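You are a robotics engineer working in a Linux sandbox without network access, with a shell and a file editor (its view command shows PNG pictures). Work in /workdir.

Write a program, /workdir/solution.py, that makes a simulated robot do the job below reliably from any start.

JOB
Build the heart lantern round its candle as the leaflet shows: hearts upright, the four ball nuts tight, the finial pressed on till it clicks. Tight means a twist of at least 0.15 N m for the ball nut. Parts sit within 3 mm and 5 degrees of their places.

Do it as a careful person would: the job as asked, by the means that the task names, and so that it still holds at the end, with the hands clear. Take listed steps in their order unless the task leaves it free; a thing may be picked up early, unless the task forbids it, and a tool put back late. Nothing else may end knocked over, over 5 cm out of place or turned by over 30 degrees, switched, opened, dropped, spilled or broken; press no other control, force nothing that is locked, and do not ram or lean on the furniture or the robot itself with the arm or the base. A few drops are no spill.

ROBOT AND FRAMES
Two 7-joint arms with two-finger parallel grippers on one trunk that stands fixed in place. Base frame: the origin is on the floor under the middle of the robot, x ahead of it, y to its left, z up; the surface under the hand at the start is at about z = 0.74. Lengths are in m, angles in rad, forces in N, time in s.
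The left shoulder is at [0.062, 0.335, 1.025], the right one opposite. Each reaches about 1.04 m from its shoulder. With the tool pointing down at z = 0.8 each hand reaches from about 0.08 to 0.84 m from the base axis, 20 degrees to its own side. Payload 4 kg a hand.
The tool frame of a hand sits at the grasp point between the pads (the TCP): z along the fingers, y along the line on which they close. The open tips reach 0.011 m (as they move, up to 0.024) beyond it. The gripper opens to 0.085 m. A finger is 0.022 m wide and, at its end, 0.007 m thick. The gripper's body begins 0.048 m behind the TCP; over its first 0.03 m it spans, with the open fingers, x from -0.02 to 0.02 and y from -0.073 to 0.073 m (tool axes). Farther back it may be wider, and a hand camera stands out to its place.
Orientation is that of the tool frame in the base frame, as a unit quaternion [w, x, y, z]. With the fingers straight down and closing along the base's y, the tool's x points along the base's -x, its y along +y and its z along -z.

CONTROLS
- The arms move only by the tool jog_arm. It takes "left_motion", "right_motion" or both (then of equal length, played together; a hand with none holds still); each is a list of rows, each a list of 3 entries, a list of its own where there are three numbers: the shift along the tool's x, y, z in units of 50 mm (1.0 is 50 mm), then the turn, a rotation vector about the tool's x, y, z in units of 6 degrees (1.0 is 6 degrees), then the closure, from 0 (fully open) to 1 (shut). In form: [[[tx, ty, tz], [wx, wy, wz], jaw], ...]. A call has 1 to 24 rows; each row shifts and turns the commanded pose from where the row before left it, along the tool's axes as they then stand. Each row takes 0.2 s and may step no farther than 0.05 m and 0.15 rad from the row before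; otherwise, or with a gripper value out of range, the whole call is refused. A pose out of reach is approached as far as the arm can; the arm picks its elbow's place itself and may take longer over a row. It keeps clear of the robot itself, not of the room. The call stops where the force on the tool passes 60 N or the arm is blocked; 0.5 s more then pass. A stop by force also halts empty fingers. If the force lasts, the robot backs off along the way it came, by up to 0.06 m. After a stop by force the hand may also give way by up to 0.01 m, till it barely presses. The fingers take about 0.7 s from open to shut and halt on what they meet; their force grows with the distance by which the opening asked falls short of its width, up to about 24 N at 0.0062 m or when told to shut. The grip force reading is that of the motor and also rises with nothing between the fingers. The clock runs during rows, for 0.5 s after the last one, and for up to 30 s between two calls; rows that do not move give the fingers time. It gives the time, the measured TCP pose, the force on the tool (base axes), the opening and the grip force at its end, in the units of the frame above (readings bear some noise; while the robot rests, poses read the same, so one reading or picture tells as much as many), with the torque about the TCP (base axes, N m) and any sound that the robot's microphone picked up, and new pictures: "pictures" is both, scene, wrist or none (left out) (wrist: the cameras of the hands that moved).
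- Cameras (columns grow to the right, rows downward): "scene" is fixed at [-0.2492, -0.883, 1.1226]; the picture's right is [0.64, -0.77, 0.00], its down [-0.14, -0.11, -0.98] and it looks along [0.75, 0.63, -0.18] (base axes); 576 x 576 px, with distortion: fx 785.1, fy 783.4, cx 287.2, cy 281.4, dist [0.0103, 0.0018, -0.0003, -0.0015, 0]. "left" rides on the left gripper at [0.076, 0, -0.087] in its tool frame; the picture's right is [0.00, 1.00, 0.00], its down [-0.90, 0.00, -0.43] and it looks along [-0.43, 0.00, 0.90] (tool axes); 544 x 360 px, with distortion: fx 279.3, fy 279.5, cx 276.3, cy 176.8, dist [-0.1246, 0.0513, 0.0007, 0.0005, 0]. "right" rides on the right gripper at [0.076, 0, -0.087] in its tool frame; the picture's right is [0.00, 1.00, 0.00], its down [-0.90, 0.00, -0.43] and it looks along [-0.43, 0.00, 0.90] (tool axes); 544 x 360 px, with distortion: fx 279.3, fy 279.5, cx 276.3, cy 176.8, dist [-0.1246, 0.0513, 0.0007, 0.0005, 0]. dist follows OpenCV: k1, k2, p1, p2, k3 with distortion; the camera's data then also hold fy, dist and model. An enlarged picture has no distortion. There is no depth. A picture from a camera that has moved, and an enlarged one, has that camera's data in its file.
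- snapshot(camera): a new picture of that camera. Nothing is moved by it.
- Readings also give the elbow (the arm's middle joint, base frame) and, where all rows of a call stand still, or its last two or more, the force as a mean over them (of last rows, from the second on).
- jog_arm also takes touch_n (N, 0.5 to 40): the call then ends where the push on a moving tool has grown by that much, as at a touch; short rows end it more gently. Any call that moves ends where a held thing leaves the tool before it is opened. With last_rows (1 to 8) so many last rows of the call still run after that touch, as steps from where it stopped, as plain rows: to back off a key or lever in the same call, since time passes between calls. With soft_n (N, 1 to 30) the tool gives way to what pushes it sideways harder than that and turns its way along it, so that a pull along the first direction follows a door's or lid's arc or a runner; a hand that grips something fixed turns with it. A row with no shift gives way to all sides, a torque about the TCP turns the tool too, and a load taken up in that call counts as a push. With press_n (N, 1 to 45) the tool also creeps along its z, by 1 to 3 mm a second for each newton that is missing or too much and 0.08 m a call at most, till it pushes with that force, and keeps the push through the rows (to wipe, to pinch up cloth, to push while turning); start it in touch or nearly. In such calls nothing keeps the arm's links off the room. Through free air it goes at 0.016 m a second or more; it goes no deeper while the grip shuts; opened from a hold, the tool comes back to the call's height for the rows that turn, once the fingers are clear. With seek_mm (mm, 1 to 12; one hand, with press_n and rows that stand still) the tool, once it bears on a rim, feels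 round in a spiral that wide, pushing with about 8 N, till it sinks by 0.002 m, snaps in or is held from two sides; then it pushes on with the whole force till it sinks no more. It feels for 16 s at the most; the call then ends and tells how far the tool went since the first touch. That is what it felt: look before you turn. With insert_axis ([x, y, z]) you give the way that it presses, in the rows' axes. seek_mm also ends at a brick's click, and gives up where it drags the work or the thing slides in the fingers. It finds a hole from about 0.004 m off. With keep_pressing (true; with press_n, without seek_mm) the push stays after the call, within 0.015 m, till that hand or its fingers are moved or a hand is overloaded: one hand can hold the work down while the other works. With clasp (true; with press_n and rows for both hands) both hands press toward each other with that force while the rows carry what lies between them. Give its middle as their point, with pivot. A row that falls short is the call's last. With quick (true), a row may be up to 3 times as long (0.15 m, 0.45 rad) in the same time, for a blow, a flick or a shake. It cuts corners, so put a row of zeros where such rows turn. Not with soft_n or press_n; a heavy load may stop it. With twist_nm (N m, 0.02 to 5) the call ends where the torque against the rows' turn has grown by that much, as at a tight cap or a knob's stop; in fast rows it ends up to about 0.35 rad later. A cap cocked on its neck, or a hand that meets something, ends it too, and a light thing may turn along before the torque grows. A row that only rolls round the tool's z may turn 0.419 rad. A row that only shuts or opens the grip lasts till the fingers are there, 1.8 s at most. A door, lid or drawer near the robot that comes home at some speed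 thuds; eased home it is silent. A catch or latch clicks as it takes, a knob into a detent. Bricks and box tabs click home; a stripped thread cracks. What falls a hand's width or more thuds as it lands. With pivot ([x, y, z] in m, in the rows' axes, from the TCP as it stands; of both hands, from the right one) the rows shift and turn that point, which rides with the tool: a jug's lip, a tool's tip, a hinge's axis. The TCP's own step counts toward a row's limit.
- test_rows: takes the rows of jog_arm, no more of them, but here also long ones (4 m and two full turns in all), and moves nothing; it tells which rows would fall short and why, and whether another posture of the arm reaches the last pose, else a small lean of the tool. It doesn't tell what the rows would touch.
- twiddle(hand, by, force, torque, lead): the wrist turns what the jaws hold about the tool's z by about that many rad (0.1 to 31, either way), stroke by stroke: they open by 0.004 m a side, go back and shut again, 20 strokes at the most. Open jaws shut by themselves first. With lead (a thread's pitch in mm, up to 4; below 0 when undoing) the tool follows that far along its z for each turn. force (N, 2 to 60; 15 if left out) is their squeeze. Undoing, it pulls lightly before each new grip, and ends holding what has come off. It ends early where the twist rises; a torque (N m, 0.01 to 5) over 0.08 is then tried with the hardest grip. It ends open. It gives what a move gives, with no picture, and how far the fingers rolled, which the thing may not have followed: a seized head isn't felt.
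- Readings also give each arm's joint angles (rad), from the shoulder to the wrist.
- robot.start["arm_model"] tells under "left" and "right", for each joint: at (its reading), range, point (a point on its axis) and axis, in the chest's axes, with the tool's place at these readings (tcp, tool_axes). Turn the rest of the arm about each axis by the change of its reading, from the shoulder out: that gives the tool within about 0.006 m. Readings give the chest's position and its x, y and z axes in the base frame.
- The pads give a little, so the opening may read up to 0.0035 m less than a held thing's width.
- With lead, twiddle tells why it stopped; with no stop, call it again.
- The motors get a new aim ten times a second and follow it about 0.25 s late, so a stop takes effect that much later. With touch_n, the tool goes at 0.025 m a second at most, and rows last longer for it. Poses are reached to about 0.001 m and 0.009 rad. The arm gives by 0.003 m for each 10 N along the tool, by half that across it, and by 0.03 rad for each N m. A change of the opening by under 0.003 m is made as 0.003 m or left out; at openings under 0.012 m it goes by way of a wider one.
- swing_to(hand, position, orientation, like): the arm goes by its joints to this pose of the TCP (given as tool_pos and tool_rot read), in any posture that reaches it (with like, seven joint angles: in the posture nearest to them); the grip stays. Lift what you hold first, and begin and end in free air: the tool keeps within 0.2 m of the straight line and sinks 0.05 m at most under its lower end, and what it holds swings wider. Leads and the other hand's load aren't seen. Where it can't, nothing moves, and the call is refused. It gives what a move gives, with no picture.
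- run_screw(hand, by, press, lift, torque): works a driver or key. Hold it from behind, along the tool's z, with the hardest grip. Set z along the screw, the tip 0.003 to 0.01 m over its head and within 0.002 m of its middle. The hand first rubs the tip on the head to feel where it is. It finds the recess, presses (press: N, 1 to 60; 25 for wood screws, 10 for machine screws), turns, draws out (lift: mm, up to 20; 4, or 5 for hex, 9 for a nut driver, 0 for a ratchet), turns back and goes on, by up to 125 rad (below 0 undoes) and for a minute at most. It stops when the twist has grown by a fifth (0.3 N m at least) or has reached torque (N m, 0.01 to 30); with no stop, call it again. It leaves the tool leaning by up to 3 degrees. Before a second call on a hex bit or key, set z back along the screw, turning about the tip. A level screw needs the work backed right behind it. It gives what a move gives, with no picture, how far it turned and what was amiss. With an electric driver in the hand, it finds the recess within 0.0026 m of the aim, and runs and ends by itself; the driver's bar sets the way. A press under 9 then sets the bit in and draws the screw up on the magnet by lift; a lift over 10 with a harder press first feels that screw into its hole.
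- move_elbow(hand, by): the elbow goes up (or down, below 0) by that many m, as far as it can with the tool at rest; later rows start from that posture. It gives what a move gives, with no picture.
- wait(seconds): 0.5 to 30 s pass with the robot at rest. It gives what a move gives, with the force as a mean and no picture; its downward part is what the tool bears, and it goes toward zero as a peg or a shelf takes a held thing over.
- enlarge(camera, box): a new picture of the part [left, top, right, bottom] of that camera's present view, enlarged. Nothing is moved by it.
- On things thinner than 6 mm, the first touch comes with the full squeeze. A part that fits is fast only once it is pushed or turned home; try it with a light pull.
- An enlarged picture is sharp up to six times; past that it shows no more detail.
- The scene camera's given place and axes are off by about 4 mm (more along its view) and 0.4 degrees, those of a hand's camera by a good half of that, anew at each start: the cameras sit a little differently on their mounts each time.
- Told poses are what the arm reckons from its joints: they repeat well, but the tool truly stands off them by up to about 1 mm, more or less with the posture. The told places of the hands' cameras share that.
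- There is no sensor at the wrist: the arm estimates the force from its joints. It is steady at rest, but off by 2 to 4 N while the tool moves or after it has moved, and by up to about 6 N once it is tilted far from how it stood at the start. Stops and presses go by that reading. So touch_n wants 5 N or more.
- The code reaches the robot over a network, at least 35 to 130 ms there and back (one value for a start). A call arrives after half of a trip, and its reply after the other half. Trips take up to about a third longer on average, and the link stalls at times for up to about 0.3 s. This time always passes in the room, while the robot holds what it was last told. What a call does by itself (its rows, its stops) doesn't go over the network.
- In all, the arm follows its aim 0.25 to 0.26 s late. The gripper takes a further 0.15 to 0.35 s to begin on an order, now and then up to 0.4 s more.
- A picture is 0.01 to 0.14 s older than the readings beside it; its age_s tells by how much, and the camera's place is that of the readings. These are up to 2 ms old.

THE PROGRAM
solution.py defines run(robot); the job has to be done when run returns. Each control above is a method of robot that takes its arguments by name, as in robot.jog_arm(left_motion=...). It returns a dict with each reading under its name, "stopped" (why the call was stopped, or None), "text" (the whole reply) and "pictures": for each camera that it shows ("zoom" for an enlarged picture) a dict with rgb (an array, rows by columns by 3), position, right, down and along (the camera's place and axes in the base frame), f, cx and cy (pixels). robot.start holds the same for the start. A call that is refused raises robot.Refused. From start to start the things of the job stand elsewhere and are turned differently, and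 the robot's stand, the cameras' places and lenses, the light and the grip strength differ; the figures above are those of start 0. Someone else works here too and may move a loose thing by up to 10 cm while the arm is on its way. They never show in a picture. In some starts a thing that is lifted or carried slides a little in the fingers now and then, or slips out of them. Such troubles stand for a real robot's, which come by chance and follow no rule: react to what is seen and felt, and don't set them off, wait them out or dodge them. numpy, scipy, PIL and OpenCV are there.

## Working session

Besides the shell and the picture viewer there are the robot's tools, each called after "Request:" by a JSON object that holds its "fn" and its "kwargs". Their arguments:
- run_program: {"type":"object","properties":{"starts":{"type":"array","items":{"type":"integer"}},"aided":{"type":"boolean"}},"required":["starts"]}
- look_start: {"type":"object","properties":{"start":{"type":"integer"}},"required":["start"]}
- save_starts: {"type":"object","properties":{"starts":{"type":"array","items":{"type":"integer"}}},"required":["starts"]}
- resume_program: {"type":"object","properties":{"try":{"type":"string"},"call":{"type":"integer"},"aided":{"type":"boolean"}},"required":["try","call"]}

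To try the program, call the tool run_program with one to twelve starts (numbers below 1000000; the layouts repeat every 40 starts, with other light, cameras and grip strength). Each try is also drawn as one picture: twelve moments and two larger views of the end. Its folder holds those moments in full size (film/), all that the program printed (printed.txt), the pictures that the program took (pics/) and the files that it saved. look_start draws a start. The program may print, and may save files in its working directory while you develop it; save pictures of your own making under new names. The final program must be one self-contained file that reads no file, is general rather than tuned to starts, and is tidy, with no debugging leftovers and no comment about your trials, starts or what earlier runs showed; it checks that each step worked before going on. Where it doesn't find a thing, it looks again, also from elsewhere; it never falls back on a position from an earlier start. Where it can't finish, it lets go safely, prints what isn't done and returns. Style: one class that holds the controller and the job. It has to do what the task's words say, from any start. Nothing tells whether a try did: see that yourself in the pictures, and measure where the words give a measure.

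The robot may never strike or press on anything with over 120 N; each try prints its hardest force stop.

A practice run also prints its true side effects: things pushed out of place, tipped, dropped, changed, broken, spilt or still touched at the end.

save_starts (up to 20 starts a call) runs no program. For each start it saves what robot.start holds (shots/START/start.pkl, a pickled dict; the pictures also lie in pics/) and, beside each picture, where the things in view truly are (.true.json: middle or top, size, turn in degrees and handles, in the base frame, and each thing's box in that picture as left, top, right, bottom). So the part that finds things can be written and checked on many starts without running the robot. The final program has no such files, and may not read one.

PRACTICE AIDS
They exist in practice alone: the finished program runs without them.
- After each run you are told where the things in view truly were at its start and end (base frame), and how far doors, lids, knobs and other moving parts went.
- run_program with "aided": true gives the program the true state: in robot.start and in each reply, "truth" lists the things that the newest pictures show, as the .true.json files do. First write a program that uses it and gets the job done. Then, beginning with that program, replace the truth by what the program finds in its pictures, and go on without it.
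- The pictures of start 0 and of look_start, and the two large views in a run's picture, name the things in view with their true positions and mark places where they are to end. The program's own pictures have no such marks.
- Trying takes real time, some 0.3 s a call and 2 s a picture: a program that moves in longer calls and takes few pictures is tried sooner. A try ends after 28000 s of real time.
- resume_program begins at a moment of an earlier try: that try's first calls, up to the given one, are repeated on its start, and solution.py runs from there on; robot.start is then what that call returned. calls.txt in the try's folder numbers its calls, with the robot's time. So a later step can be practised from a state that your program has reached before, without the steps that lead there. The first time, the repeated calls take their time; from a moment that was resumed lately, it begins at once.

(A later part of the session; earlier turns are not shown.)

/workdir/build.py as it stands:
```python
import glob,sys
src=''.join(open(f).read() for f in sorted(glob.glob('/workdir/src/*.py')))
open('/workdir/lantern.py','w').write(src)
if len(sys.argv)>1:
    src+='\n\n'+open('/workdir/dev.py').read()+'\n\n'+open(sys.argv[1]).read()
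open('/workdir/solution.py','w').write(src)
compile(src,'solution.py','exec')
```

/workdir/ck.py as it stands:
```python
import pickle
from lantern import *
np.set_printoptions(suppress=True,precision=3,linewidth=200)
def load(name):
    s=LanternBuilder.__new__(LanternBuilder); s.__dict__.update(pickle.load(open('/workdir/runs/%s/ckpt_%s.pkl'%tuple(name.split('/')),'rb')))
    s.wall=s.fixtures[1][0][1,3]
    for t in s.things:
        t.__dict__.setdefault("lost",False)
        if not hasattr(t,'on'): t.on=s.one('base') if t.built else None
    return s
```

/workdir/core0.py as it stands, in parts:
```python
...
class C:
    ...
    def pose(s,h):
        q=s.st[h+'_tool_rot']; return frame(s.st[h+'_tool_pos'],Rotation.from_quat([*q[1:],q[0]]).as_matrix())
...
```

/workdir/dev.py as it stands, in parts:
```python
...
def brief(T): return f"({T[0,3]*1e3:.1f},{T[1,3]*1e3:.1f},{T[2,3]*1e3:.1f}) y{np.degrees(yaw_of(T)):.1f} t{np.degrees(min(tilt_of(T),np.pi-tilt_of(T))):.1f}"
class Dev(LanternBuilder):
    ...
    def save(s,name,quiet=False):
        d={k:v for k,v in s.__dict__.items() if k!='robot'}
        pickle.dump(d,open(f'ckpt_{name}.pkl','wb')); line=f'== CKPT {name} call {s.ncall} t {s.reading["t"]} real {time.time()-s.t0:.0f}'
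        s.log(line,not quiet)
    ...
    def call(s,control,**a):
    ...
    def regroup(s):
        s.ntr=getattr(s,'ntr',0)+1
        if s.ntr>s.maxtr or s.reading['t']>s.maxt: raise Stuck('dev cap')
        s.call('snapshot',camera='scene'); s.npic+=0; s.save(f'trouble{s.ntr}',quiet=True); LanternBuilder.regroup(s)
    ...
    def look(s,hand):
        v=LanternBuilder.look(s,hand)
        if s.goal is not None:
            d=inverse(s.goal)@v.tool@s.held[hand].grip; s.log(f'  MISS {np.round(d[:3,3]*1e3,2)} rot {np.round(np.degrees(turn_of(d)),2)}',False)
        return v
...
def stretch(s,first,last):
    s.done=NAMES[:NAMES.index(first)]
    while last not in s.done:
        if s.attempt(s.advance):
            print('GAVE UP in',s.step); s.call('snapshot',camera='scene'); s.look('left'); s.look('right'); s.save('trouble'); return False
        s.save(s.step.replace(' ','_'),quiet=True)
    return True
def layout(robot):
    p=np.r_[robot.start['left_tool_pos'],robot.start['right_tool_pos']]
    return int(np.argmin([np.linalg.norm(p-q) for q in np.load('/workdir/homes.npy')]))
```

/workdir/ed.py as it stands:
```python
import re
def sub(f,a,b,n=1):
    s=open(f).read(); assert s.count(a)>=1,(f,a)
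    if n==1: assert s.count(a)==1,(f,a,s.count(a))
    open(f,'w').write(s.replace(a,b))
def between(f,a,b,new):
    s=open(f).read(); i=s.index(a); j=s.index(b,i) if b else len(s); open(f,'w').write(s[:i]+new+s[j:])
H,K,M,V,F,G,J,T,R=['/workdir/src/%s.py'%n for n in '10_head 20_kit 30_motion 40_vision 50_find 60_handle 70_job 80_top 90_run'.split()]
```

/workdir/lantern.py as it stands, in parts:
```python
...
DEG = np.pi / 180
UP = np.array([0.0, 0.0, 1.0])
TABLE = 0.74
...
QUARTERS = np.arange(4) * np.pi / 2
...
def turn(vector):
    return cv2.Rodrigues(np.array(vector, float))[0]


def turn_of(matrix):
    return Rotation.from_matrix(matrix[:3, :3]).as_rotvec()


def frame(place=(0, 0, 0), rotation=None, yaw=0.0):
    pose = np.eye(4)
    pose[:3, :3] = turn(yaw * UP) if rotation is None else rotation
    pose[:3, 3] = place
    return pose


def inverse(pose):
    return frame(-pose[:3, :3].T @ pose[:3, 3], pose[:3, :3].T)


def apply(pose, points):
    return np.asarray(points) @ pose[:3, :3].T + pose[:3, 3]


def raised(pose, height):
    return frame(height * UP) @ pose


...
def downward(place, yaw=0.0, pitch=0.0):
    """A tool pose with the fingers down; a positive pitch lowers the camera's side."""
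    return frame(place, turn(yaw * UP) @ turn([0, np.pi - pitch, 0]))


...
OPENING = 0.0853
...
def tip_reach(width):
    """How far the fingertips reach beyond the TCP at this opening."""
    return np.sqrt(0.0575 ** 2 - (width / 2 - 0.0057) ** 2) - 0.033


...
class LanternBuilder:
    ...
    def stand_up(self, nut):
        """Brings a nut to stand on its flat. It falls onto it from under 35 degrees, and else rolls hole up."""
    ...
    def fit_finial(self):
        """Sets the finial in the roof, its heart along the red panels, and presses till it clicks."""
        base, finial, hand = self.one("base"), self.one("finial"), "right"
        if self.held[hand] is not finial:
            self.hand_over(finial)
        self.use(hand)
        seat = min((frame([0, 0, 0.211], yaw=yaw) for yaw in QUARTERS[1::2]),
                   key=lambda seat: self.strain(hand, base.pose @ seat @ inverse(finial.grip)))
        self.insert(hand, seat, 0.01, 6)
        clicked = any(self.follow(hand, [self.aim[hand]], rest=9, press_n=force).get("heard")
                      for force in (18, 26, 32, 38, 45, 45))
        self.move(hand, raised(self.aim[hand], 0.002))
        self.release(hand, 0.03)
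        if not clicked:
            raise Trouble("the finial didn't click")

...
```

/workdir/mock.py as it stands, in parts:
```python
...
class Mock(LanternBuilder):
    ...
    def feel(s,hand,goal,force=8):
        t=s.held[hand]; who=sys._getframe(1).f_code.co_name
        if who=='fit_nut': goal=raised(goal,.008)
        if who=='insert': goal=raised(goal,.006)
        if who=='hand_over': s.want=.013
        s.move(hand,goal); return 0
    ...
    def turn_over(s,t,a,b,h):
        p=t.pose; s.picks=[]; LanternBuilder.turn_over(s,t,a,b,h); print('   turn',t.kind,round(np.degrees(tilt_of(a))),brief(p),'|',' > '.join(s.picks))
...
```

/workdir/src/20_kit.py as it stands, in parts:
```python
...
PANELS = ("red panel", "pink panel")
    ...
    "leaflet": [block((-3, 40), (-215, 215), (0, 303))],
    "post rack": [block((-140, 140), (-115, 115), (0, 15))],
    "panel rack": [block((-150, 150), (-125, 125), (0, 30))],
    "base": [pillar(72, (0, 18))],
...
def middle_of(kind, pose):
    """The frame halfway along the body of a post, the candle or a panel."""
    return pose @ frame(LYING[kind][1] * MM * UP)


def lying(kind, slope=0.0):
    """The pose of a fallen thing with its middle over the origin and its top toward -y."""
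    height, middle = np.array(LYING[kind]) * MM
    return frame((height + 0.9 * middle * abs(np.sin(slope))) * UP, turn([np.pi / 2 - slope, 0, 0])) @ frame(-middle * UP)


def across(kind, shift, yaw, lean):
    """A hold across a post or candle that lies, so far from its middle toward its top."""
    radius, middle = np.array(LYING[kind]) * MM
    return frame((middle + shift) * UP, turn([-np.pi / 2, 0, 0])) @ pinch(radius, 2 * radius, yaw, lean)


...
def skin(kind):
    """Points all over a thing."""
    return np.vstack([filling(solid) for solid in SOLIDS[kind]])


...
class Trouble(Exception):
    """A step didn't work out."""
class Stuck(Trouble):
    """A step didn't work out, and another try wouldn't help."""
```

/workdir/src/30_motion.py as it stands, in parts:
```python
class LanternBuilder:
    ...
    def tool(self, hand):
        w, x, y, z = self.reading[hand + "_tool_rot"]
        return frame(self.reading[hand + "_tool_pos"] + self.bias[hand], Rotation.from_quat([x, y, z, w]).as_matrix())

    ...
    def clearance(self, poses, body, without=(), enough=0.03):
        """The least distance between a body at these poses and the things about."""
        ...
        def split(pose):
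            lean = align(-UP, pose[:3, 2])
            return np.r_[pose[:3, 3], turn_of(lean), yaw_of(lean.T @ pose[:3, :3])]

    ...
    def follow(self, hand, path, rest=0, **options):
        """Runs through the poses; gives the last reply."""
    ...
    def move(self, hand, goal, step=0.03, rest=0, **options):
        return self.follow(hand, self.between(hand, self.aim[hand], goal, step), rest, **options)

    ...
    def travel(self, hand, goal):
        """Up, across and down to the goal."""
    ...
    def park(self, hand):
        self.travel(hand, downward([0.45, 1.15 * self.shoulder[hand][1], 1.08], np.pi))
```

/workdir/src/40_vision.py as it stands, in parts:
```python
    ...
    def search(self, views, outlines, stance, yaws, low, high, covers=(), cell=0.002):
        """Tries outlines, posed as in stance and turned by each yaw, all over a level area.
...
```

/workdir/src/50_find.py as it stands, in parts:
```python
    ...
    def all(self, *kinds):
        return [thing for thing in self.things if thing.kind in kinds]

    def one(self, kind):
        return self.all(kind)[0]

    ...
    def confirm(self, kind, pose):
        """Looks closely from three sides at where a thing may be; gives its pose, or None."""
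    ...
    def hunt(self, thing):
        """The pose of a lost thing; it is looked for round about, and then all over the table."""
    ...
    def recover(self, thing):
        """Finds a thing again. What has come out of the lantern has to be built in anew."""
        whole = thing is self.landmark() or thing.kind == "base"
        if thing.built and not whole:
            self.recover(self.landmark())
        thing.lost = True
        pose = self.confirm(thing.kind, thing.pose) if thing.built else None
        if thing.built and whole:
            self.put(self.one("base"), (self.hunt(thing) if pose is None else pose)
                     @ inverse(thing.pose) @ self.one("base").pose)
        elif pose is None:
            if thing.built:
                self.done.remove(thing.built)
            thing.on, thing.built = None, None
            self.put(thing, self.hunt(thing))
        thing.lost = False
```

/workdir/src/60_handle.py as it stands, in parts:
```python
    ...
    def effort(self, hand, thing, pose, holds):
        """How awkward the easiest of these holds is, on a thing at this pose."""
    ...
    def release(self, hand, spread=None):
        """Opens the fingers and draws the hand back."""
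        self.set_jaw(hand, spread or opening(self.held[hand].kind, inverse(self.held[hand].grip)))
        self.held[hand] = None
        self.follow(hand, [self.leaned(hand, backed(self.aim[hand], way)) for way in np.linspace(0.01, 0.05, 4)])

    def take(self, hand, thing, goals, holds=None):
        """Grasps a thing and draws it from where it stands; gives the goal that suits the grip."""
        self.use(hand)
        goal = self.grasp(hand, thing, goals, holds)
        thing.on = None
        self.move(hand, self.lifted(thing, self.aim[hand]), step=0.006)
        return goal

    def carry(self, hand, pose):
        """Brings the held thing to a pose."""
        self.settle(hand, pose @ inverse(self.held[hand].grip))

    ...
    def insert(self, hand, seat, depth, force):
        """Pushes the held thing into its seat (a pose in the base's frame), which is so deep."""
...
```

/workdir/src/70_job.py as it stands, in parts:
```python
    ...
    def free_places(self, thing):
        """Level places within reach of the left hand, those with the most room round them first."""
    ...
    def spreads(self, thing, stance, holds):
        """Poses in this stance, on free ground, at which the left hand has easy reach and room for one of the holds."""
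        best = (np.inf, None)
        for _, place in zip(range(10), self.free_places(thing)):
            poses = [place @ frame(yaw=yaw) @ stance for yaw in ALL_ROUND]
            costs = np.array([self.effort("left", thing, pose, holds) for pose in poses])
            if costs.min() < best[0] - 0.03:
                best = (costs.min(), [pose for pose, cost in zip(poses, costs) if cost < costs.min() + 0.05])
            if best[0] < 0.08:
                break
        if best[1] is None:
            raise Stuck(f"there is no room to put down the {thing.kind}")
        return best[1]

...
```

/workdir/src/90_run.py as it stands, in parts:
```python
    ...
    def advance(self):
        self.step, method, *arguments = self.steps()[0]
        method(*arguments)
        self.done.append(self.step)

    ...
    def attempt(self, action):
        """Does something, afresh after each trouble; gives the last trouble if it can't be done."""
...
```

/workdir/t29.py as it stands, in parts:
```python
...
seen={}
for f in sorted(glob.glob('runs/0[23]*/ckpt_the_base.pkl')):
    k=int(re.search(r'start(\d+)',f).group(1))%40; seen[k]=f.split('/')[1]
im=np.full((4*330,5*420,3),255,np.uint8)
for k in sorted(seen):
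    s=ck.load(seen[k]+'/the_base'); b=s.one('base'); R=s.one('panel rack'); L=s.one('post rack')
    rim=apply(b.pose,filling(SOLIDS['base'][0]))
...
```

```bash
cd /workdir && python3 - <<'E'
from ed import *
sub(R,"        method(*arguments)\n        self.done.append","        if not any(thing.built == self.step for thing in self.things):\n            method(*arguments)\n        self.done.append")
sub(F,"            if thing.built:\n                self.done.remove(thing.built)\n","            self.done = [step for step in self.done if step != thing.built]\n")
sub(T,'raise Trouble("the finial didn\'t click")','raise Stuck("the finial didn\'t click")')
between('dev.py','def layout(robot)',None,'''def layout(s):
    p=np.r_[s.front,s.one('panel rack').pose[:2,3],s.one('post rack').pose[:2,3]]
    return int(np.argmin([np.linalg.norm(p-q) for q in np.load('/workdir/racks.npy')]))
def lay(s,hand,t,place,lean,height=0.004):
    """dev only: leans a thing over and lets it fall"""
    goal=s.take(hand,t,[place@frame(yaw=y) for y in ((0,np.pi) if t.kind in PANELS else QUARTERS)])
    s.carry(hand,raised(goal,.02)); s.move(hand,frame(goal[:3,3]+height*UP,turn(np.array(lean)*DEG)@goal[:3,:3])@inverse(t.grip),step=.01)
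    t.pose=s.aim[hand]@t.grip; s.release(hand,.05); t.lost=True; s.park(hand); s.call('snapshot',camera='scene')
def true(s,name):
    return [(np.round(np.array(t['centre'])*1e3,1).tolist(),t['yaw'],t.get('tilt')) for t in s.reading.get('truth',[]) if name in t['name']]
''')
import ck,glob,re
import numpy as np
seen={}
for f in sorted(glob.glob('runs/0[23]*/ckpt_the_base.pkl')): seen[int(re.search(r'start(\d+)',f).group(1))%40]=f.split('/')[1]
P=[]
for k in range(20):
    s=ck.load(seen[k]+'/the_base'); P.append(np.r_[s.front,s.one('panel rack').pose[:2,3],s.one('post rack').pose[:2,3]])
P=np.array(P); np.save('racks.npy',P); print((np.linalg.norm(P[:,None]-P,axis=2)+np.eye(20)).min())
E
cat > x_e.py <<'E'
def mid(t): return brief(middle_of(t.kind,t.pose))
def again(s,p,what):
    a=p.pose; p.lost=True; b=s.confirm(p.kind,a)
    if b is None: b=s.hunt(p)
    p.pose=b; p.lost=False; d=(middle_of(p.kind,b)-middle_of(p.kind,a))[:3,3]; print('  ',what,'->',mid(p),'moved',np.round(d*1e3,1),'turn',np.round(np.degrees(turn_of(b@inverse(a))),1))
def touch(s,place,w=0.0,yaw=np.pi):
    s.jaw['right']=1-w/OPENING; T=downward([place[0],place[1],TABLE+tip_reach(w)],yaw); s.travel('right',raised(T,.016)); s.feel('right',raised(T,-.004),6)
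    v=s.look('right'); print('   touch z %.1f'%((v.tool[2,3]-T[2,3])*1e3),s.force('right')); return T
def panel_test(s,k):
    p=s.all('red panel' if k%2 else 'pink panel')[0]; R=s.one('panel rack'); y=(apply(R.pose,[0,.125,0])[1]-.072)/2
    lay(s,'right',p,frame([.55,y,TABLE],yaw=-np.pi/2+.15),(0,30,0)); s.regroup(); print('  flat',mid(p),true(s,p.kind)); s.save('flat')
    touch(s,apply(p.pose,[0,0,.073])); touch(s,apply(p.pose,[0,0,.02]))
    for force in (6,14,28):
        T=touch(s,apply(p.pose,[0,0,.064]))
        a=s.aim['right']; s.follow('right',[a],rest=4,press_n=force); a=s.aim['right']
        s.move('right',frame([-.02,0,0])@a,step=.004,press_n=force); print('   F',s.force('right')); s.move('right',raised(s.aim['right'],.03)); again(s,p,f'drag {force}')
    T=touch(s,apply(p.pose,[0,0,.064]),.07); a=s.aim['right']; s.follow('right',[a],rest=4,press_n=14); a=s.aim['right']
    s.move('right',a@frame(yaw=.3),step=.005,press_n=14); s.move('right',raised(s.aim['right'],.03)); again(s,p,'turn')
    s.save('dragged')
def post_test(s,k):
    kind='candle' if k==6 else 'post'
    if kind=='post': stretch(s,'the cup','the candle')
    else: stretch(s,'the cup','the cup')
    t=s.all(kind)[0]; place=next(s.free_places(t)); print('  lay at',brief(place))
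    lay(s,'left',t,place,{1:(25,0,0),2:(-25,0,0),4:(0,-25,0),6:(0,-48,0)}[k],.004 if kind=='post' else .016); s.save('laid')
    s.verbose='touch'; s.regroup(); print('  lying',mid(t),true(s,kind))
    n='post 1' if kind=='post' else 'the candle'; print(stretch(s,n,n))
def run(robot):
    s=Dev(robot); s.verbose=False; s.maxt=1500; s.maxtr=4
    if not stretch(s,'finding the parts','the base'): return
    k=layout(s); print('layout',k)
    try:
        if k in (7,9,10,11):
            for nut in s.all('nut'):
                if r:=s.attempt(lambda:s.stand_up(nut)): print('GAVE UP',r)
        elif k in (1,2,4,6): post_test(s,k)
        else: panel_test(s,k)
    except Trouble as e: print('FAILED',e)
    s.save('end')
E
python3 build.py x_e.py && python3 - <<'E'
import sys; sys.path.insert(0,'/workdir')
import mock
from mock import *
for name in ('032_start81/the_base','032_start82/the_base','032_start84/the_base','032_start86/the_base'):
  for kind in ('post','candle'):
    for yaw in (0,1.5,3,4.5):
        s=Mock(name); s.done=[]; s.step='x'; t=s.all(kind)[0]; t.on=None; t.pose=frame([.66,0.03,TABLE],yaw=yaw)@lying(kind)
        try: s.turn_over(t,lying(kind),frame(),[across(kind,0.012,-np.pi/2,-48*DEG)])
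        except Trouble as e: print(name,kind,yaw,e)
E
```

```text
0.010038481533175114
   turn post 90 (660,106,749) y0 t90 | (660,30,768) y-90 t0 s0.02 > (687,140,762) y-120 t0 s0.04 > (676,121,767) y60 t48 s0.04 > (582,221,847) y-150 t42 s0.02
   turn post 90 (584,35,749) y86 t90 | (660,30,768) y-4 t0 s0.01 > (687,140,762) y-120 t0 s0.04 > (676,121,767) y60 t48 s0.04 > (582,221,847) y-150 t42 s0.02
   turn post 90 (649,-46,749) y172 t90 | (663,51,767) y-98 t48 s0.04 > (582,221,847) y-150 t42 s0.02
   turn post 90 (735,14,749) y-102 t90 | (660,30,768) y-12 t0 s0.01 > (687,140,762) y45 t0 s0.02 > (672,125,767) y45 t48 s0.04 > (582,221,847) y-150 t42 s0.02
   turn candle 90 (660,65,760) y0 t90 | (660,18,777) y-90 t0 s0.02 > (681,129,771) y-120 t0 s0.04 > (675,119,772) y60 t48 s0.04 > (533,219,808) y-60 t42 s0.01
   turn candle 90 (625,32,760) y86 t90 | (672,29,777) y-4 t0 s0.01 > (681,129,771) y-120 t0 s0.04 > (675,119,772) y60 t48 s0.04 > (533,219,808) y-60 t42 s0.01
   turn candle 90 (655,-5,760) y172 t90 | (662,42,777) y-98 t0 s0.03 > (678,131,771) y45 t0 s0.02 > (670,123,772) y45 t48 s0.04 > (533,219,808) y-60 t42 s0.01
   turn candle 90 (694,23,760) y-102 t90 | (648,33,777) y-12 t0 s0.01 > (678,131,771) y45 t0 s0.02 > (670,123,772) y45 t48 s0.04 > (533,219,808) y-60 t42 s0.01
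   turn post 90 (660,106,749) y0 t90 | (660,3,768) y-90 t0 s0.02 > (640,104,762) y-105 t0 s0.03 > (641,109,767) y75 t48 s0.04 > (482,341,847) y-30 t42 s0.01
   turn post 90 (584,35,749) y86 t90 | (660,30,768) y-4 t0 s0.01 > (647,130,762) y-105 t0 s0.03 > (641,109,767) y75 t48 s0.04 > (482,341,847) y-30 t42 s0.01
   turn post 90 (649,-46,749) y172 t90 | (656,3,768) y82 t0 s0.04 > (654,156,762) y-105 t0 s0.03 > (641,109,767) y75 t48 s0.04 > (482,341,847) y-30 t42 s0.01
   turn post 90 (735,14,749) y-102 t90 | (660,30,768) y-12 t0 s0.01 > (647,130,762) y45 t0 s0.02 > (632,115,767) y45 t48 s0.06 > (482,341,847) y-30 t42 s0.01
   turn candle 90 (660,65,760) y0 t90 | (660,18,777) y-90 t0 s0.02 > (644,118,771) y-105 t0 s0.03 > (641,107,772) y75 t48 s0.04 > (476,221,808) y-45 t42 s0.01
   turn candle 90 (625,32,760) y86 t90 | (672,29,777) y-4 t0 s0.01 > (644,118,771) y-105 t0 s0.03 > (641,107,772) y75 t48 s0.04 > (476,221,808) y-45 t42 s0.01
   turn candle 90 (655,-5,760) y172 t90 | (658,18,777) y-98 t0 s0.02 > (656,139,771) y45 t0 s0.02 > (630,113,772) y45 t48 s0.06 > (476,221,808) y-45 t42 s0.01
   turn candle 90 (694,23,760) y-102 t90 | (672,27,777) y-12 t0 s0.00 > (656,139,771) y45 t0 s0.02 > (630,113,772) y45 t48 s0.06 > (476,221,808) y-45 t42 s0.01
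   turn post 90 (660,106,749) y0 t90 | (660,3,768) y-90 t0 s0.02 > (595,163,777) y-90 t0 s0.03 > (595,169,782) y90 t48 s0.09 > (586,415,832) y-120 t42 s0.02
   turn post 90 (584,35,749) y86 t90 | (660,30,768) y-4 t0 s0.01 > (595,190,777) y-105 t0 s0.03 > (589,169,782) y75 t48 s0.09 > (586,415,832) y-120 t42 s0.02
   turn post 90 (649,-46,749) y172 t90 | (660,30,768) y82 t0 s0.04 > (595,190,777) y-105 t0 s0.03 > (589,169,782) y75 t48 s0.09 > (586,415,832) y-120 t42 s0.02
   turn post 90 (735,14,749) y-102 t90 | (634,36,768) y-12 t0 s0.01 > (588,164,777) y75 t0 s0.03 > (589,169,782) y75 t48 s0.09 > (586,415,832) y-120 t42 s0.02
   turn candle 90 (660,65,760) y0 t90 | (660,11,776) y90 t24 s0.03 > (585,173,785) y60 t24 s0.01 > (583,169,787) y60 t48 s0.11 > (506,311,808) y-135 t42 s0.01
032_start84/the_base candle 1.5 there is no room or reach to take the candle
032_start84/the_base candle 3 there is no room or reach to take the candle
   turn candle 90 (694,23,760) y-102 t90 | (641,34,776) y-12 t24 s0.11 > (585,173,785) y60 t24 s0.04 > (583,169,787) y60 t48 s0.11 > (506,311,808) y-135 t42 s0.01
   turn post 90 (660,106,749) y0 t90 | (660,3,768) y-90 t0 s0.02 > (652,154,762) y-105 t0 s0.03 > (653,159,767) y75 t48 s0.04 > (472,267,847) y-45 t42 s0.01
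   turn post 90 (584,35,749) y86 t90 | (687,28,768) y-4 t0 s0.01 > (652,154,762) y-105 t0 s0.03 > (653,159,767) y75 t48 s0.04 > (472,267,847) y-45 t42 s0.01
   turn post 90 (649,-46,749) y172 t90 | (663,51,767) y-98 t48 s0.04 > (472,267,847) y-45 t42 s0.01
   turn post 90 (735,14,749) y-102 t90 | (660,30,768) y-12 t0 s0.01 > (659,180,762) y45 t0 s0.02 > (644,165,767) y45 t48 s0.09 > (472,267,847) y-45 t42 s0.01
   turn candle 90 (660,65,760) y0 t90 | (660,18,777) y-90 t0 s0.02 > (653,169,771) y-120 t0 s0.04 > (647,159,772) y60 t48 s0.05 > (470,274,808) y-30 t42 s0.00
   turn candle 90 (625,32,760) y86 t90 | (672,29,777) y-4 t0 s0.01 > (653,169,771) y-120 t0 s0.04 > (647,159,772) y60 t48 s0.05 > (470,274,808) y-30 t42 s0.00
   turn candle 90 (655,-5,760) y172 t90 | (663,54,772) y-98 t48 s0.04 > (470,274,808) y-30 t42 s0.00
   turn candle 90 (694,23,760) y-102 t90 | (672,27,777) y-12 t0 s0.01 > (668,189,771) y45 t0 s0.02 > (642,163,772) y45 t48 s0.09 > (470,274,808) y-30 t42 s0.00
```

```bash
cd /workdir && python3 - <<'E'
from ed import *
sub(J,'''            costs = np.array([self.effort("left", thing, pose, holds) for pose in poses])
''','''            costs = np.array([self.effort("left", thing, pose, holds) for pose in poses])
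            costs[[self.clearance([raised(pose, 0.012)], skin(thing.kind), [thing]) < 0.006 for pose in poses]] = np.inf
''')
E
python3 build.py x_e.py
```

```text
(no output)
```

Request:
{"fn": "run_program", "kwargs": {"starts": [47,49,50,51,41,42,44,46,45,48,57,59], "aided": true}}

```text
start 47: the program ran to its end; ended at 424 s after 281 calls; force stops 0; side effects: none; picture: runs/033_start47/film.png
truly, at the start (base frame, m): lantern base middle [0.645, 0.076, 0.749], turned -1.0 degrees; corner post middle [0.726, 0.449, 0.821], turned -89.0 degrees; red heart panel middle [0.738, -0.191, 0.807], turned -91.0 degrees; corner post middle [0.727, 0.391, 0.821], turned -89.0 degrees; pink heart panel middle [0.735, -0.319, 0.807], turned -91.0 degrees; corner post middle [0.728, 0.333, 0.821], turned -89.0 degrees; red heart panel middle [0.68, -0.317, 0.807], turned -91.0 degrees; corner post middle [0.729, 0.275, 0.821], turned -89.0 degrees; pink heart panel middle [0.683, -0.189, 0.807], turned -91.0 degrees; gold candle cup middle [0.633, 0.36, 0.769], turned -89.0 degrees; battery pillar candle middle [0.631, 0.44, 0.799], turned -89.0 degrees; lantern roof middle [0.549, -0.25, 0.787], turned -91.0 degrees; ball nut middle [0.56, 0.509, 0.751], turned -13.0 degrees; ball nut middle [0.494, 0.376, 0.766], turned -33.0 degrees; ball nut middle [0.577, 0.436, 0.766], turned 143.0 degrees; ball nut middle [0.45, 0.305, 0.751], turned 74.0 degrees
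truly, at the end (base frame, m): lantern base middle [0.5, -0.001, 0.749], turned 0.0 degrees; corner post middle [0.726, 0.449, 0.821], turned -89.0 degrees; red heart panel middle [0.738, -0.191, 0.807], turned -91.0 degrees; corner post middle [0.727, 0.391, 0.821], turned -89.0 degrees; pink heart panel middle [0.735, -0.319, 0.807], turned -91.0 degrees; corner post middle [0.728, 0.333, 0.821], turned -89.0 degrees; red heart panel middle [0.68, -0.317, 0.807], turned -91.0 degrees; corner post middle [0.729, 0.275, 0.821], turned -89.0 degrees; pink heart panel middle [0.683, -0.189, 0.807], turned -91.0 degrees; gold candle cup middle [0.633, 0.36, 0.769], turned -89.0 degrees; battery pillar candle middle [0.631, 0.44, 0.799], turned -89.0 degrees; lantern roof middle [0.549, -0.25, 0.787], turned -91.0 degrees; ball nut middle [0.56, 0.509, 0.751], turned -13.0 degrees; ball nut middle [0.494, 0.376, 0.766], turned -33.0 degrees; ball nut middle [0.555, 0.419, 0.766], turned 143.0 degrees; ball nut middle [0.463, 0.192, 0.751], turned 103.0 degrees
  fit5 spot #61 (488.9,-22.1,747.0) y166.0 t87.7 d [0. 0. 0.] q0.00
  TROUBLE #61 the finial isn't where it was | put_aside>shift>take>grasp>spot
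  RECOVERED finial #62-86 (488.0,-23.0,747.0) y160.0 t87.7 -> (474.1,77.0,746.3) y166.5 t87.7
layout 7
  EXAMINE #134 (449.8,305.4,751.3) y65.6 t66.5 tilt 114
== CKPT end call 281 t 423.8 real 766

start 49: the program crashed; ended at 191 s after 114 calls; force stops 0; side effects: none; picture: runs/033_start49/film.png
truly, at the start (base frame, m): lantern base middle [0.551, -0.117, 0.749], turned 104.0 degrees; corner post middle [0.645, 0.287, 0.821], turned -90.0 degrees; red heart panel middle [0.691, -0.359, 0.807], turned -91.0 degrees; corner post middle [0.645, 0.229, 0.821], turned -90.0 degrees; pink heart panel middle [0.688, -0.487, 0.807], turned -91.0 degrees; corner post middle [0.645, 0.171, 0.821], turned -90.0 degrees; red heart panel middle [0.633, -0.486, 0.807], turned -91.0 degrees; corner post middle [0.645, 0.113, 0.821], turned -90.0 degrees; pink heart panel middle [0.636, -0.358, 0.807], turned -91.0 degrees; gold candle cup middle [0.55, 0.2, 0.769], turned -90.0 degrees; battery pillar candle middle [0.429, 0.033, 0.784], turned 157.0 degrees; lantern roof middle [0.502, -0.419, 0.787], turned -91.0 degrees; ball nut middle [0.727, 0.12, 0.751], turned 64.0 degrees; ball nut middle [0.579, 0.346, 0.751], turned -128.0 degrees; ball nut middle [0.671, 0.059, 0.751], turned -44.0 degrees; ball nut middle [0.386, 0.179, 0.751], turned 60.0 degrees
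truly, at the end (base frame, m): lantern base middle [0.489, -0.01, 0.749], turned 90.0 degrees; corner post middle [0.645, 0.287, 0.821], turned -90.0 degrees; red heart panel middle [0.691, -0.359, 0.807], turned -91.0 degrees; corner post middle [0.645, 0.229, 0.821], turned -90.0 degrees; pink heart panel middle [0.688, -0.487, 0.807], turned -91.0 degrees; corner post middle [0.645, 0.171, 0.821], turned -90.0 degrees; red heart panel middle [0.633, -0.486, 0.807], turned -91.0 degrees; corner post middle [0.645, 0.113, 0.821], turned -90.0 degrees; pink heart panel middle [0.636, -0.358, 0.807], turned -91.0 degrees; gold candle cup middle [0.55, 0.2, 0.769], turned -90.0 degrees; battery pillar candle middle [0.456, 0.261, 0.799], turned -173.0 degrees; lantern roof middle [0.502, -0.419, 0.787], turned -91.0 degrees; ball nut middle [0.437, 0.431, 0.751], turned 95.0 degrees; ball nut middle [0.579, 0.346, 0.751], turned -128.0 degrees; ball nut middle [0.671, 0.059, 0.751], turned -44.0 degrees; ball nut middle [0.386, 0.179, 0.751], turned 60.0 degrees
layout 9
  fit11 examine #114 (435.0,430.0,749.0) y0.0 t0.0 d [0. 0. 0.] q0.00
Traceback (most recent call last):
  File "solution.py", line 1885, in run
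    if r:=s.attempt(lambda:s.stand_up(nut)): print('GAVE UP',r)
          ~~~~~~~~~^^^^^^^^^^^^^^^^^^^^^^^^
  File "solution.py", line 1710, in attempt
    return action()
  File "solution.py", line 1885, in <lambda>
    if r:=s.attempt(lambda:s.stand_up(nut)): print('GAVE UP',r)
                           ~~~~~~~~~~^^^^^
  File "solution.py", line 1531, in stand_up
    self.examine(nut)
    ~~~~~~~~~~~~^^^^^
  File "solution.py", line 1823, in examine
    LanternBuilder.examine(s,nut); s.log(f'  EXAMINE #{s.ncall} {brief(nut.pose)} tilt {np.degrees(tilt_of(nut.pose)):.0f}',tilt_of(nut.pose)>.1)
    ~~~~~~~~~~~~~~~~~~~~~~^^^^^^^
  File "solution.py", line 1519, in examine
    pose, share = self.fit(views, OUTLINES["nut"], frame(nut.pose[:3, 3]), (3, 3, 3, 0, 0, 0), reach=0.005,
                  ~~~~~~~~^^^^^^^^^^^^^^^^^^^^^^^^^^^^^^^^^^^^^^^^^^^^^^^^^^^^^^^^^^^^^^^^^^^^^^^^^^^^^^^^^
  File "solution.py", line 1796, in fit
    cv2.imwrite(f'fit{s.nfit:03d}_{who}.jpg',np.hstack(ims),[1,88])
                                             ~~~~~~~~~^^^^^
ValueError: need at least one array to concatenate

start 50: the program crashed; ended at 212 s after 116 calls; force stops 0; side effects: none; picture: runs/033_start50/film.png
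truly, at the start (base frame, m): lantern base middle [0.67, -0.092, 0.749], turned 94.0 degrees; corner post middle [0.717, 0.357, 0.821], turned -94.0 degrees; red heart panel middle [0.784, -0.323, 0.807], turned -90.0 degrees; corner post middle [0.713, 0.299, 0.821], turned -94.0 degrees; pink heart panel middle [0.783, -0.451, 0.807], turned -90.0 degrees; corner post middle [0.709, 0.241, 0.821], turned -94.0 degrees; red heart panel middle [0.728, -0.45, 0.807], turned -90.0 degrees; corner post middle [0.704, 0.183, 0.821], turned -94.0 degrees; pink heart panel middle [0.729, -0.322, 0.807], turned -90.0 degrees; gold candle cup middle [0.616, 0.277, 0.769], turned -94.0 degrees; battery pillar candle middle [0.622, 0.357, 0.799], turned -94.0 degrees; lantern roof middle [0.596, -0.386, 0.787], turned -90.0 degrees; ball nut middle [0.512, 0.03, 0.751], turned 121.0 degrees; ball nut middle [0.746, 0.112, 0.751], turned -149.0 degrees; ball nut middle [0.806, 0.354, 0.751], turned -107.0 degrees; ball nut middle [0.505, 0.429, 0.751], turned 88.0 degrees
truly, at the end (base frame, m): lantern base middle [0.527, 0.001, 0.749], turned 91.0 degrees; corner post middle [0.717, 0.357, 0.821], turned -94.0 degrees; red heart panel middle [0.784, -0.323, 0.807], turned -90.0 degrees; corner post middle [0.713, 0.299, 0.821], turned -94.0 degrees; pink heart panel middle [0.783, -0.451, 0.807], turned -90.0 degrees; corner post middle [0.709, 0.241, 0.821], turned -94.0 degrees; red heart panel middle [0.728, -0.45, 0.807], turned -90.0 degrees; corner post middle [0.704, 0.183, 0.821], turned -94.0 degrees; pink heart panel middle [0.729, -0.322, 0.807], turned -90.0 degrees; gold candle cup middle [0.616, 0.277, 0.769], turned -94.0 degrees; battery pillar candle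 middle [0.622, 0.357, 0.799], turned -94.0 degrees; lantern roof middle [0.596, -0.386, 0.787], turned -90.0 degrees; ball nut middle [0.518, 0.309, 0.766], turned 150.0 degrees; ball nut middle [0.746, 0.112, 0.751], turned -149.0 degrees; ball nut middle [0.648, 0.21, 0.766], turned -137.0 degrees; ball nut middle [0.505, 0.429, 0.751], turned 88.0 degrees
layout 10
  fit10 examine #116 (649.0,210.0,764.0) y0.0 t0.0 d [0. 0. 0.] q0.00
Traceback (most recent call last):
  File "solution.py", line 1885, in run
    if r:=s.attempt(lambda:s.stand_up(nut)): print('GAVE UP',r)
          ~~~~~~~~~^^^^^^^^^^^^^^^^^^^^^^^^
  File "solution.py", line 1710, in attempt
    return action()
  File "solution.py", line 1885, in <lambda>
    if r:=s.attempt(lambda:s.stand_up(nut)): print('GAVE UP',r)
                           ~~~~~~~~~~^^^^^
  File "solution.py", line 1531, in stand_up
    self.examine(nut)
    ~~~~~~~~~~~~^^^^^
  File "solution.py", line 1823, in examine
    LanternBuilder.examine(s,nut); s.log(f'  EXAMINE #{s.ncall} {brief(nut.pose)} tilt {np.degrees(tilt_of(nut.pose)):.0f}',tilt_of(nut.pose)>.1)
    ~~~~~~~~~~~~~~~~~~~~~~^^^^^^^
  File "solution.py", line 1519, in examine
    pose, share = self.fit(views, OUTLINES["nut"], frame(nut.pose[:3, 3]), (3, 3, 3, 0, 0, 0), reach=0.005,
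                  ~~~~~~~~^^^^^^^^^^^^^^^^^^^^^^^^^^^^^^^^^^^^^^^^^^^^^^^^^^^^^^^^^^^^^^^^^^^^^^^^^^^^^^^^^
  File "solution.py", line 1796, in fit
    cv2.imwrite(f'fit{s.nfit:03d}_{who}.jpg',np.hstack(ims),[1,88])
                                             ~~~~~~~~~^^^^^
ValueError: need at least one array to concatenate

start 51: the program ran to its end; ended at 499 s after 330 calls; force stops 0; side effects: none; picture: runs/033_start51/film.png
truly, at the start (base frame, m): lantern base middle [0.57, -0.121, 0.749], turned -77.0 degrees; corner post middle [0.712, 0.335, 0.821], turned -85.0 degrees; red heart panel middle [0.77, -0.296, 0.807], turned -83.0 degrees; corner post middle [0.717, 0.277, 0.821], turned -85.0 degrees; pink heart panel middle [0.786, -0.423, 0.807], turned -83.0 degrees; corner post middle [0.722, 0.22, 0.821], turned -85.0 degrees; red heart panel middle [0.731, -0.43, 0.807], turned -83.0 degrees; corner post middle [0.727, 0.162, 0.821], turned -85.0 degrees; pink heart panel middle [0.715, -0.303, 0.807], turned -83.0 degrees; gold candle cup middle [0.625, 0.24, 0.769], turned -85.0 degrees; battery pillar candle middle [0.618, 0.32, 0.799], turned -85.0 degrees; lantern roof middle [0.592, -0.382, 0.787], turned -83.0 degrees; ball nut middle [0.642, 0.415, 0.751], turned -20.0 degrees; ball nut middle [0.809, 0.191, 0.751], turned -96.0 degrees; ball nut middle [0.668, 0.389, 0.75], turned -137.0 degrees; ball nut middle [0.499, 0.051, 0.751], turned 156.0 degrees
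truly, at the end (base frame, m): lantern base middle [0.527, 0.0, 0.749], turned -91.0 degrees; corner post middle [0.712, 0.335, 0.821], turned -85.0 degrees; red heart panel middle [0.77, -0.296, 0.807], turned -83.0 degrees; corner post middle [0.717, 0.277, 0.821], turned -85.0 degrees; pink heart panel middle [0.786, -0.423, 0.807], turned -83.0 degrees; corner post middle [0.722, 0.22, 0.821], turned -85.0 degrees; red heart panel middle [0.731, -0.43, 0.807], turned -83.0 degrees; corner post middle [0.727, 0.162, 0.821], turned -85.0 degrees; pink heart panel middle [0.715, -0.303, 0.807], turned -83.0 degrees; gold candle cup middle [0.625, 0.24, 0.769], turned -85.0 degrees; battery pillar candle middle [0.618, 0.32, 0.799], turned -85.0 degrees; lantern roof middle [0.592, -0.382, 0.787], turned -83.0 degrees; ball nut middle [0.642, 0.415, 0.751], turned -20.0 degrees; ball nut middle [0.507, 0.42, 0.751], turned 54.0 degrees; ball nut middle [0.535, 0.17, 0.766], turned 134.0 degrees; ball nut middle [0.548, 0.222, 0.766], turned -175.0 degrees
layout 11
  EXAMINE #141 (537.0,169.9,766.3) y-153.5 t12.4 tilt 168
  EXAMINE #176 (535.5,171.0,766.3) y160.1 t72.2 tilt 108
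  fit23 spot #291 (527.1,280.0,764.0) y30.0 t0.0 d [0. 0. 0.] q0.00
  TROUBLE #291 the nut isn't where it was | <lambda>>stand_up>examine>examine>spot
  RECOVERED nut #292-312 (525.0,280.0,764.0) y30.0 t0.0 -> (546.9,222.4,764.1) y0.0 t0.0
== CKPT end call 330 t 499.1 real 920

start 41: the program ran to its end; ended at 382 s after 226 calls; force stops 0; side effects: none; picture: runs/033_start41/film.png
truly, at the start (base frame, m): lantern base middle [0.563, -0.055, 0.749], turned -108.0 degrees; corner post middle [0.651, 0.381, 0.821], turned -91.0 degrees; red heart panel middle [0.679, -0.271, 0.807], turned -93.0 degrees; corner post middle [0.65, 0.323, 0.821], turned -91.0 degrees; pink heart panel middle [0.672, -0.398, 0.807], turned -93.0 degrees; corner post middle [0.649, 0.265, 0.821], turned -91.0 degrees; red heart panel middle [0.617, -0.396, 0.807], turned -93.0 degrees; corner post middle [0.647, 0.207, 0.821], turned -91.0 degrees; pink heart panel middle [0.624, -0.268, 0.807], turned -93.0 degrees; gold candle cup middle [0.554, 0.296, 0.769], turned -91.0 degrees; battery pillar candle middle [0.556, 0.376, 0.799], turned -91.0 degrees; lantern roof middle [0.489, -0.325, 0.787], turned -93.0 degrees; ball nut middle [0.377, 0.24, 0.751], turned 86.0 degrees; ball nut middle [0.657, 0.459, 0.751], turned -107.0 degrees; ball nut middle [0.441, -0.03, 0.751], turned 80.0 degrees; ball nut middle [0.382, 0.05, 0.751], turned 28.0 degrees
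truly, at the end (base frame, m): lantern base middle [0.491, 0.001, 0.749], turned -90.0 degrees; corner post middle [0.651, 0.381, 0.821], turned -91.0 degrees; red heart panel middle [0.679, -0.271, 0.807], turned -93.0 degrees; corner post middle [0.65, 0.323, 0.821], turned -91.0 degrees; pink heart panel middle [0.672, -0.398, 0.807], turned -93.0 degrees; corner post middle [0.649, 0.265, 0.821], turned -91.0 degrees; red heart panel middle [0.617, -0.396, 0.807], turned -93.0 degrees; corner post middle [0.436, -0.054, 0.824], turned -180.0 degrees; pink heart panel middle [0.624, -0.268, 0.807], turned -93.0 degrees; gold candle cup middle [0.491, 0.001, 0.759], turned -92.0 degrees; battery pillar candle middle [0.492, 0.001, 0.793], turned -125.0 degrees; lantern roof middle [0.489, -0.325, 0.787], turned -93.0 degrees; ball nut middle [0.377, 0.24, 0.751], turned 86.0 degrees; ball nut middle [0.657, 0.459, 0.751], turned -107.0 degrees; ball nut middle [0.468, 0.233, 0.766], turned 110.0 degrees; ball nut middle [0.458, 0.342, 0.766], turned 74.0 degrees
layout 1
  lay at (547.0,290.0,755.0) y0.0 t0.0
== CKPT laid call 148 t 238.8 real 528
  locate post 0.38 (631.0,266.0,755.0) y0.0 t0.0
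  locate post 0.89 (550.0,282.5,764.0) y0.0 t90.0
  locate post 0.82 (547.0,280.2,799.2) y0.0 t76.0
  locate post 0.82 (547.0,283.2,750.1) y0.0 t76.0
  locate post 0.80 (547.0,259.7,835.4) y0.0 t55.0
  locate post 0.67 (547.0,283.7,747.6) y0.0 t55.0
  locate post 0.61 (550.0,175.2,742.4) y-176.0 t30.0
  fit18 sight #167 (549.2,283.7,773.8) y0.3 t90.0 d [-0.8  1.2  9.8] q0.80
  fit19 sight #167 (550.1,131.0,775.1) y-179.2 t85.4 d [ 0.1  1.5 11.1] q0.73
  RECOVERED post #149-167 (547.0,290.0,759.0) y-180.0 t25.0 -> (549.2,283.7,773.8) y0.3 t90.0
  lying (549.6,207.2,773.9) y0.3 t90.0 [([651.0, 381.0, 821.0], -91.0, 0), ([650.0, 323.0, 821.0], -91.0, 0), ([649.0, 265.0, 821.0], -91.0, 0), ([548.0, 207.0, 764.0], 0.0, 90)]
  fit20 spot #173 (547.0,284.1,773.8) y0.4 t90.0 d [-1.   0.4  0. ] q0.46
  #184 t307 l  (552.1,273.8,851.8) y-75.1 t42.0 F [3.6, 1.7, -0.7] Mz 0.44 w18.0 q-0.2,0.6 {'touch_n': 5} STOP 6: touch 
  locate post 0.67 (544.0,299.0,755.0) y20.0 t0.0
  locate post 0.45 (496.0,225.5,749.0) y180.0 t90.0
  locate post 0.46 (496.0,220.2,784.2) y180.0 t76.0
  locate post 0.44 (496.0,232.2,747.1) y180.0 t76.0
  locate post 0.51 (550.0,331.7,835.4) y0.0 t55.0
  locate post 0.43 (550.0,205.7,744.6) y180.0 t55.0
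  locate post 0.43 (544.0,367.2,745.4) y0.0 t30.0
  locate post 0.79 (544.0,300.0,755.0) y18.0 t0.0
  fit21 confirm #209 (543.6,300.2,754.5) y17.6 t0.0 d [-0.4  0.2 -0.5] q0.89
  RECOVERED post #186-209 (547.0,290.0,755.0) y-165.0 t0.0 -> (543.6,300.2,754.5) y17.6 t0.0
  fit22 spot #213 (543.0,300.0,754.5) y17.4 t0.0 d [-0.2 -0.2  0. ] q0.91
  fit23 spot #221 (490.9,-0.4,740.0) y-0.1 t0.0 d [ 0.1 -0.2  0. ] q0.98
  fit24 sight #222 (438.2,-55.0,768.5) y0.0 t0.4 d [ 1.3  0.  -1.9] q0.80
  fit25 sight #222 (438.2,-55.0,768.3) y0.0 t0.4 d [ 0.7  0.  -0.3] q0.81
  #224 t378 l  (434.6,-55.6,889.1) y0.0 t0.3 F [-1.1, 2.6, 13.6] Mz 0.09 w18.0 q0.4,-0.6 {'touch_n': 15}  
True
== CKPT end call 226 t 381.4 real 792

start 42: the program ran to its end; ended at 384 s after 232 calls; force stops 0; side effects: none; picture: runs/033_start42/film.png
truly, at the start (base frame, m): lantern base middle [0.515, -0.033, 0.749], turned -3.0 degrees; corner post middle [0.658, 0.382, 0.821], turned -91.0 degrees; red heart panel middle [0.657, -0.237, 0.807], turned -77.0 degrees; corner post middle [0.658, 0.324, 0.821], turned -91.0 degrees; pink heart panel middle [0.685, -0.362, 0.807], turned -77.0 degrees; corner post middle [0.657, 0.266, 0.821], turned -91.0 degrees; red heart panel middle [0.631, -0.374, 0.807], turned -77.0 degrees; corner post middle [0.656, 0.208, 0.821], turned -91.0 degrees; pink heart panel middle [0.604, -0.249, 0.807], turned -77.0 degrees; gold candle cup middle [0.562, 0.296, 0.769], turned -91.0 degrees; battery pillar candle middle [0.547, 0.091, 0.784], turned 142.0 degrees; lantern roof middle [0.489, -0.34, 0.787], turned -77.0 degrees; ball nut middle [0.613, 0.473, 0.751], turned -176.0 degrees; ball nut middle [0.696, 0.078, 0.751], turned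 -69.0 degrees; ball nut middle [0.554, 0.373, 0.766], turned -88.0 degrees; ball nut middle [0.365, 0.171, 0.751], turned 138.0 degrees
truly, at the end (base frame, m): lantern base middle [0.49, -0.009, 0.749], turned 0.0 degrees; corner post middle [0.658, 0.382, 0.821], turned -91.0 degrees; red heart panel middle [0.657, -0.237, 0.807], turned -77.0 degrees; corner post middle [0.658, 0.324, 0.821], turned -91.0 degrees; pink heart panel middle [0.685, -0.362, 0.807], turned -77.0 degrees; corner post middle [0.657, 0.266, 0.821], turned -91.0 degrees; red heart panel middle [0.631, -0.374, 0.807], turned -77.0 degrees; corner post middle [0.435, -0.064, 0.824], turned -179.0 degrees; pink heart panel middle [0.604, -0.249, 0.807], turned -77.0 degrees; gold candle cup middle [0.49, -0.009, 0.759], turned -90.0 degrees; battery pillar candle middle [0.49, -0.01, 0.793], turned 142.0 degrees; lantern roof middle [0.489, -0.34, 0.787], turned -77.0 degrees; ball nut middle [0.613, 0.473, 0.751], turned -176.0 degrees; ball nut middle [0.696, 0.078, 0.751], turned -69.0 degrees; ball nut middle [0.554, 0.373, 0.766], turned -88.0 degrees; ball nut middle [0.365, 0.171, 0.751], turned 138.0 degrees
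76.0
  locate post 0.78 (504.0,253.7,835.4) y180.0 t55.0
  locate post 0.77 (504.0,379.7,747.6) y0.0 t55.0
  locate post 0.71 (507.0,247.2,745.4) y-176.0 t30.0
  fit17 sight #153 (507.9,386.9,777.0) y-0.7 t84.8 d [ 0.9 -3.6 13. ] q0.68
  fit18 sight #153 (507.3,234.4,776.3) y-179.6 t85.1 d [ 0.3 -3.1 12.3] q0.76
  RECOVERED post #135-153 (507.0,230.0,759.0) y-180.0 t25.0 -> (507.3,234.4,776.3) y-179.6 t85.1
  lying (506.6,310.6,769.8) y-179.6 t85.1 [([658.0, 382.0, 821.0], -91.0, 0), ([658.0, 324.0, 821.0], -91.0, 0), ([657.0, 266.0, 821.0], -91.0, 0), ([507.0, 313.0, 764.0], 0.0, 90)]
  fit19 spot #157 (506.6,233.7,776.3) y-179.8 t85.1 d [-0.8  0.5  0. ] q0.58
  #168 t272 l  (593.6,203.2,787.6) y-74.6 t0.6 F [0.5, 1.8, 0.0] Mz -0.06 w18.0 q-0.4,0.8 {'touch_n': 5} STOP 6: touch 
  fit20 spot #178 (566.9,304.1,764.0) y15.2 t90.0 d [-0.3  0.2  0. ] q0.90
  #189 t308 l  (515.8,215.0,851.2) y-59.2 t42.2 F [3.5, -0.3, 2.8] Mz 0.18 w18.0 q-0.2,0.4 {'touch_n': 5} STOP 6: touch 
  #192 t313 l  (531.7,185.3,998.8) y-59.8 t42.2 F [4.3, 0.9, 2.0] Mz 0.29 w35.3 q0.6,0.9   {'left hand out of reach, approached as far as the arm can': 'row 4 (row 4: joint 6 at its end (1 is at the shoulder); short by 0.016 m and 0.0 rad)'}
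  #193 t314 l  (531.8,185.8,1003.4) y-59.0 t42.0 F [4.0, 1.1, 2.4] Mz 0.29 w35.3 q0.7,0.9   {'left hand out of reach, approached as far as the arm can': 'row 1 (row 1: joint 6 at its end (1 is at the shoulder); short by 0.033 m and 0.017 rad)'}
  locate post 0.60 (507.0,230.0,755.0) y30.0 t0.0
  locate post 0.54 (411.0,396.5,749.0) y0.0 t90.0
  locate post 0.50 (414.0,262.2,784.2) y180.0 t76.0
  locate post 0.49 (414.0,412.2,747.1) y0.0 t76.0
  locate post 0.50 (504.0,220.7,832.4) y180.0 t55.0
  locate post 0.48 (504.0,331.7,747.6) y0.0 t55.0
  locate post 0.45 (504.0,187.2,742.4) y180.0 t30.0
  locate post 0.78 (507.0,231.0,755.0) y-150.0 t0.0
  fit21 confirm #211 (507.1,231.0,755.1) y-149.4 t0.0 d [ 0.1 -0.   0.1] q0.86
  RECOVERED post #191-211 (507.0,230.0,755.0) y-150.0 t0.0 -> (507.1,231.0,755.1) y-149.4 t0.0
  fit22 spot #215 (506.9,230.9,755.1) y-149.9 t0.0 d [-0.2 -0.1  0. ] q0.90
  fit23 spot #227 (488.8,-9.4,740.0) y0.3 t0.0 d [0.2 0.1 0. ] q0.99
  fit24 sight #228 (436.2,-65.2,768.4) y0.2 t0.3 d [ 0.2 -0.1 -1.1] q0.88
  fit25 sight #228 (436.2,-65.2,768.4) y0.2 t0.3 d [ 0.2 -0.1 -1.7] q0.87
  #230 t381 l  (434.3,-64.1,887.2) y-179.4 t0.2 F [-0.9, 0.8, 8.8] Mz -0.1 w18.0 q-0.5,2.1 {'touch_n': 15}  
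True
== CKPT end call 232 t 383.6 real 792

start 44: the program ran to its end; ended at 228 s after 143 calls; force stops 0; side effects: none; picture: runs/033_start44/film.png
truly, at the start (base frame, m): lantern base middle [0.559, -0.103, 0.749], turned -169.0 degrees; corner post middle [0.645, 0.337, 0.821], turned -90.0 degrees; red heart panel middle [0.673, -0.339, 0.807], turned -94.0 degrees; corner post middle [0.645, 0.279, 0.821], turned -90.0 degrees; pink heart panel middle [0.664, -0.466, 0.807], turned -94.0 degrees; corner post middle [0.645, 0.221, 0.821], turned -90.0 degrees; red heart panel middle [0.609, -0.462, 0.807], turned -94.0 degrees; corner post middle [0.645, 0.163, 0.821], turned -90.0 degrees; pink heart panel middle [0.619, -0.334, 0.807], turned -94.0 degrees; gold candle cup middle [0.55, 0.25, 0.769], turned -90.0 degrees; battery pillar candle middle [0.55, 0.33, 0.799], turned -90.0 degrees; lantern roof middle [0.482, -0.388, 0.787], turned -94.0 degrees; ball nut middle [0.45, 0.423, 0.751], turned -118.0 degrees; ball nut middle [0.377, 0.381, 0.751], turned 28.0 degrees; ball nut middle [0.492, 0.104, 0.751], turned -57.0 degrees; ball nut middle [0.421, 0.003, 0.751], turned -136.0 degrees
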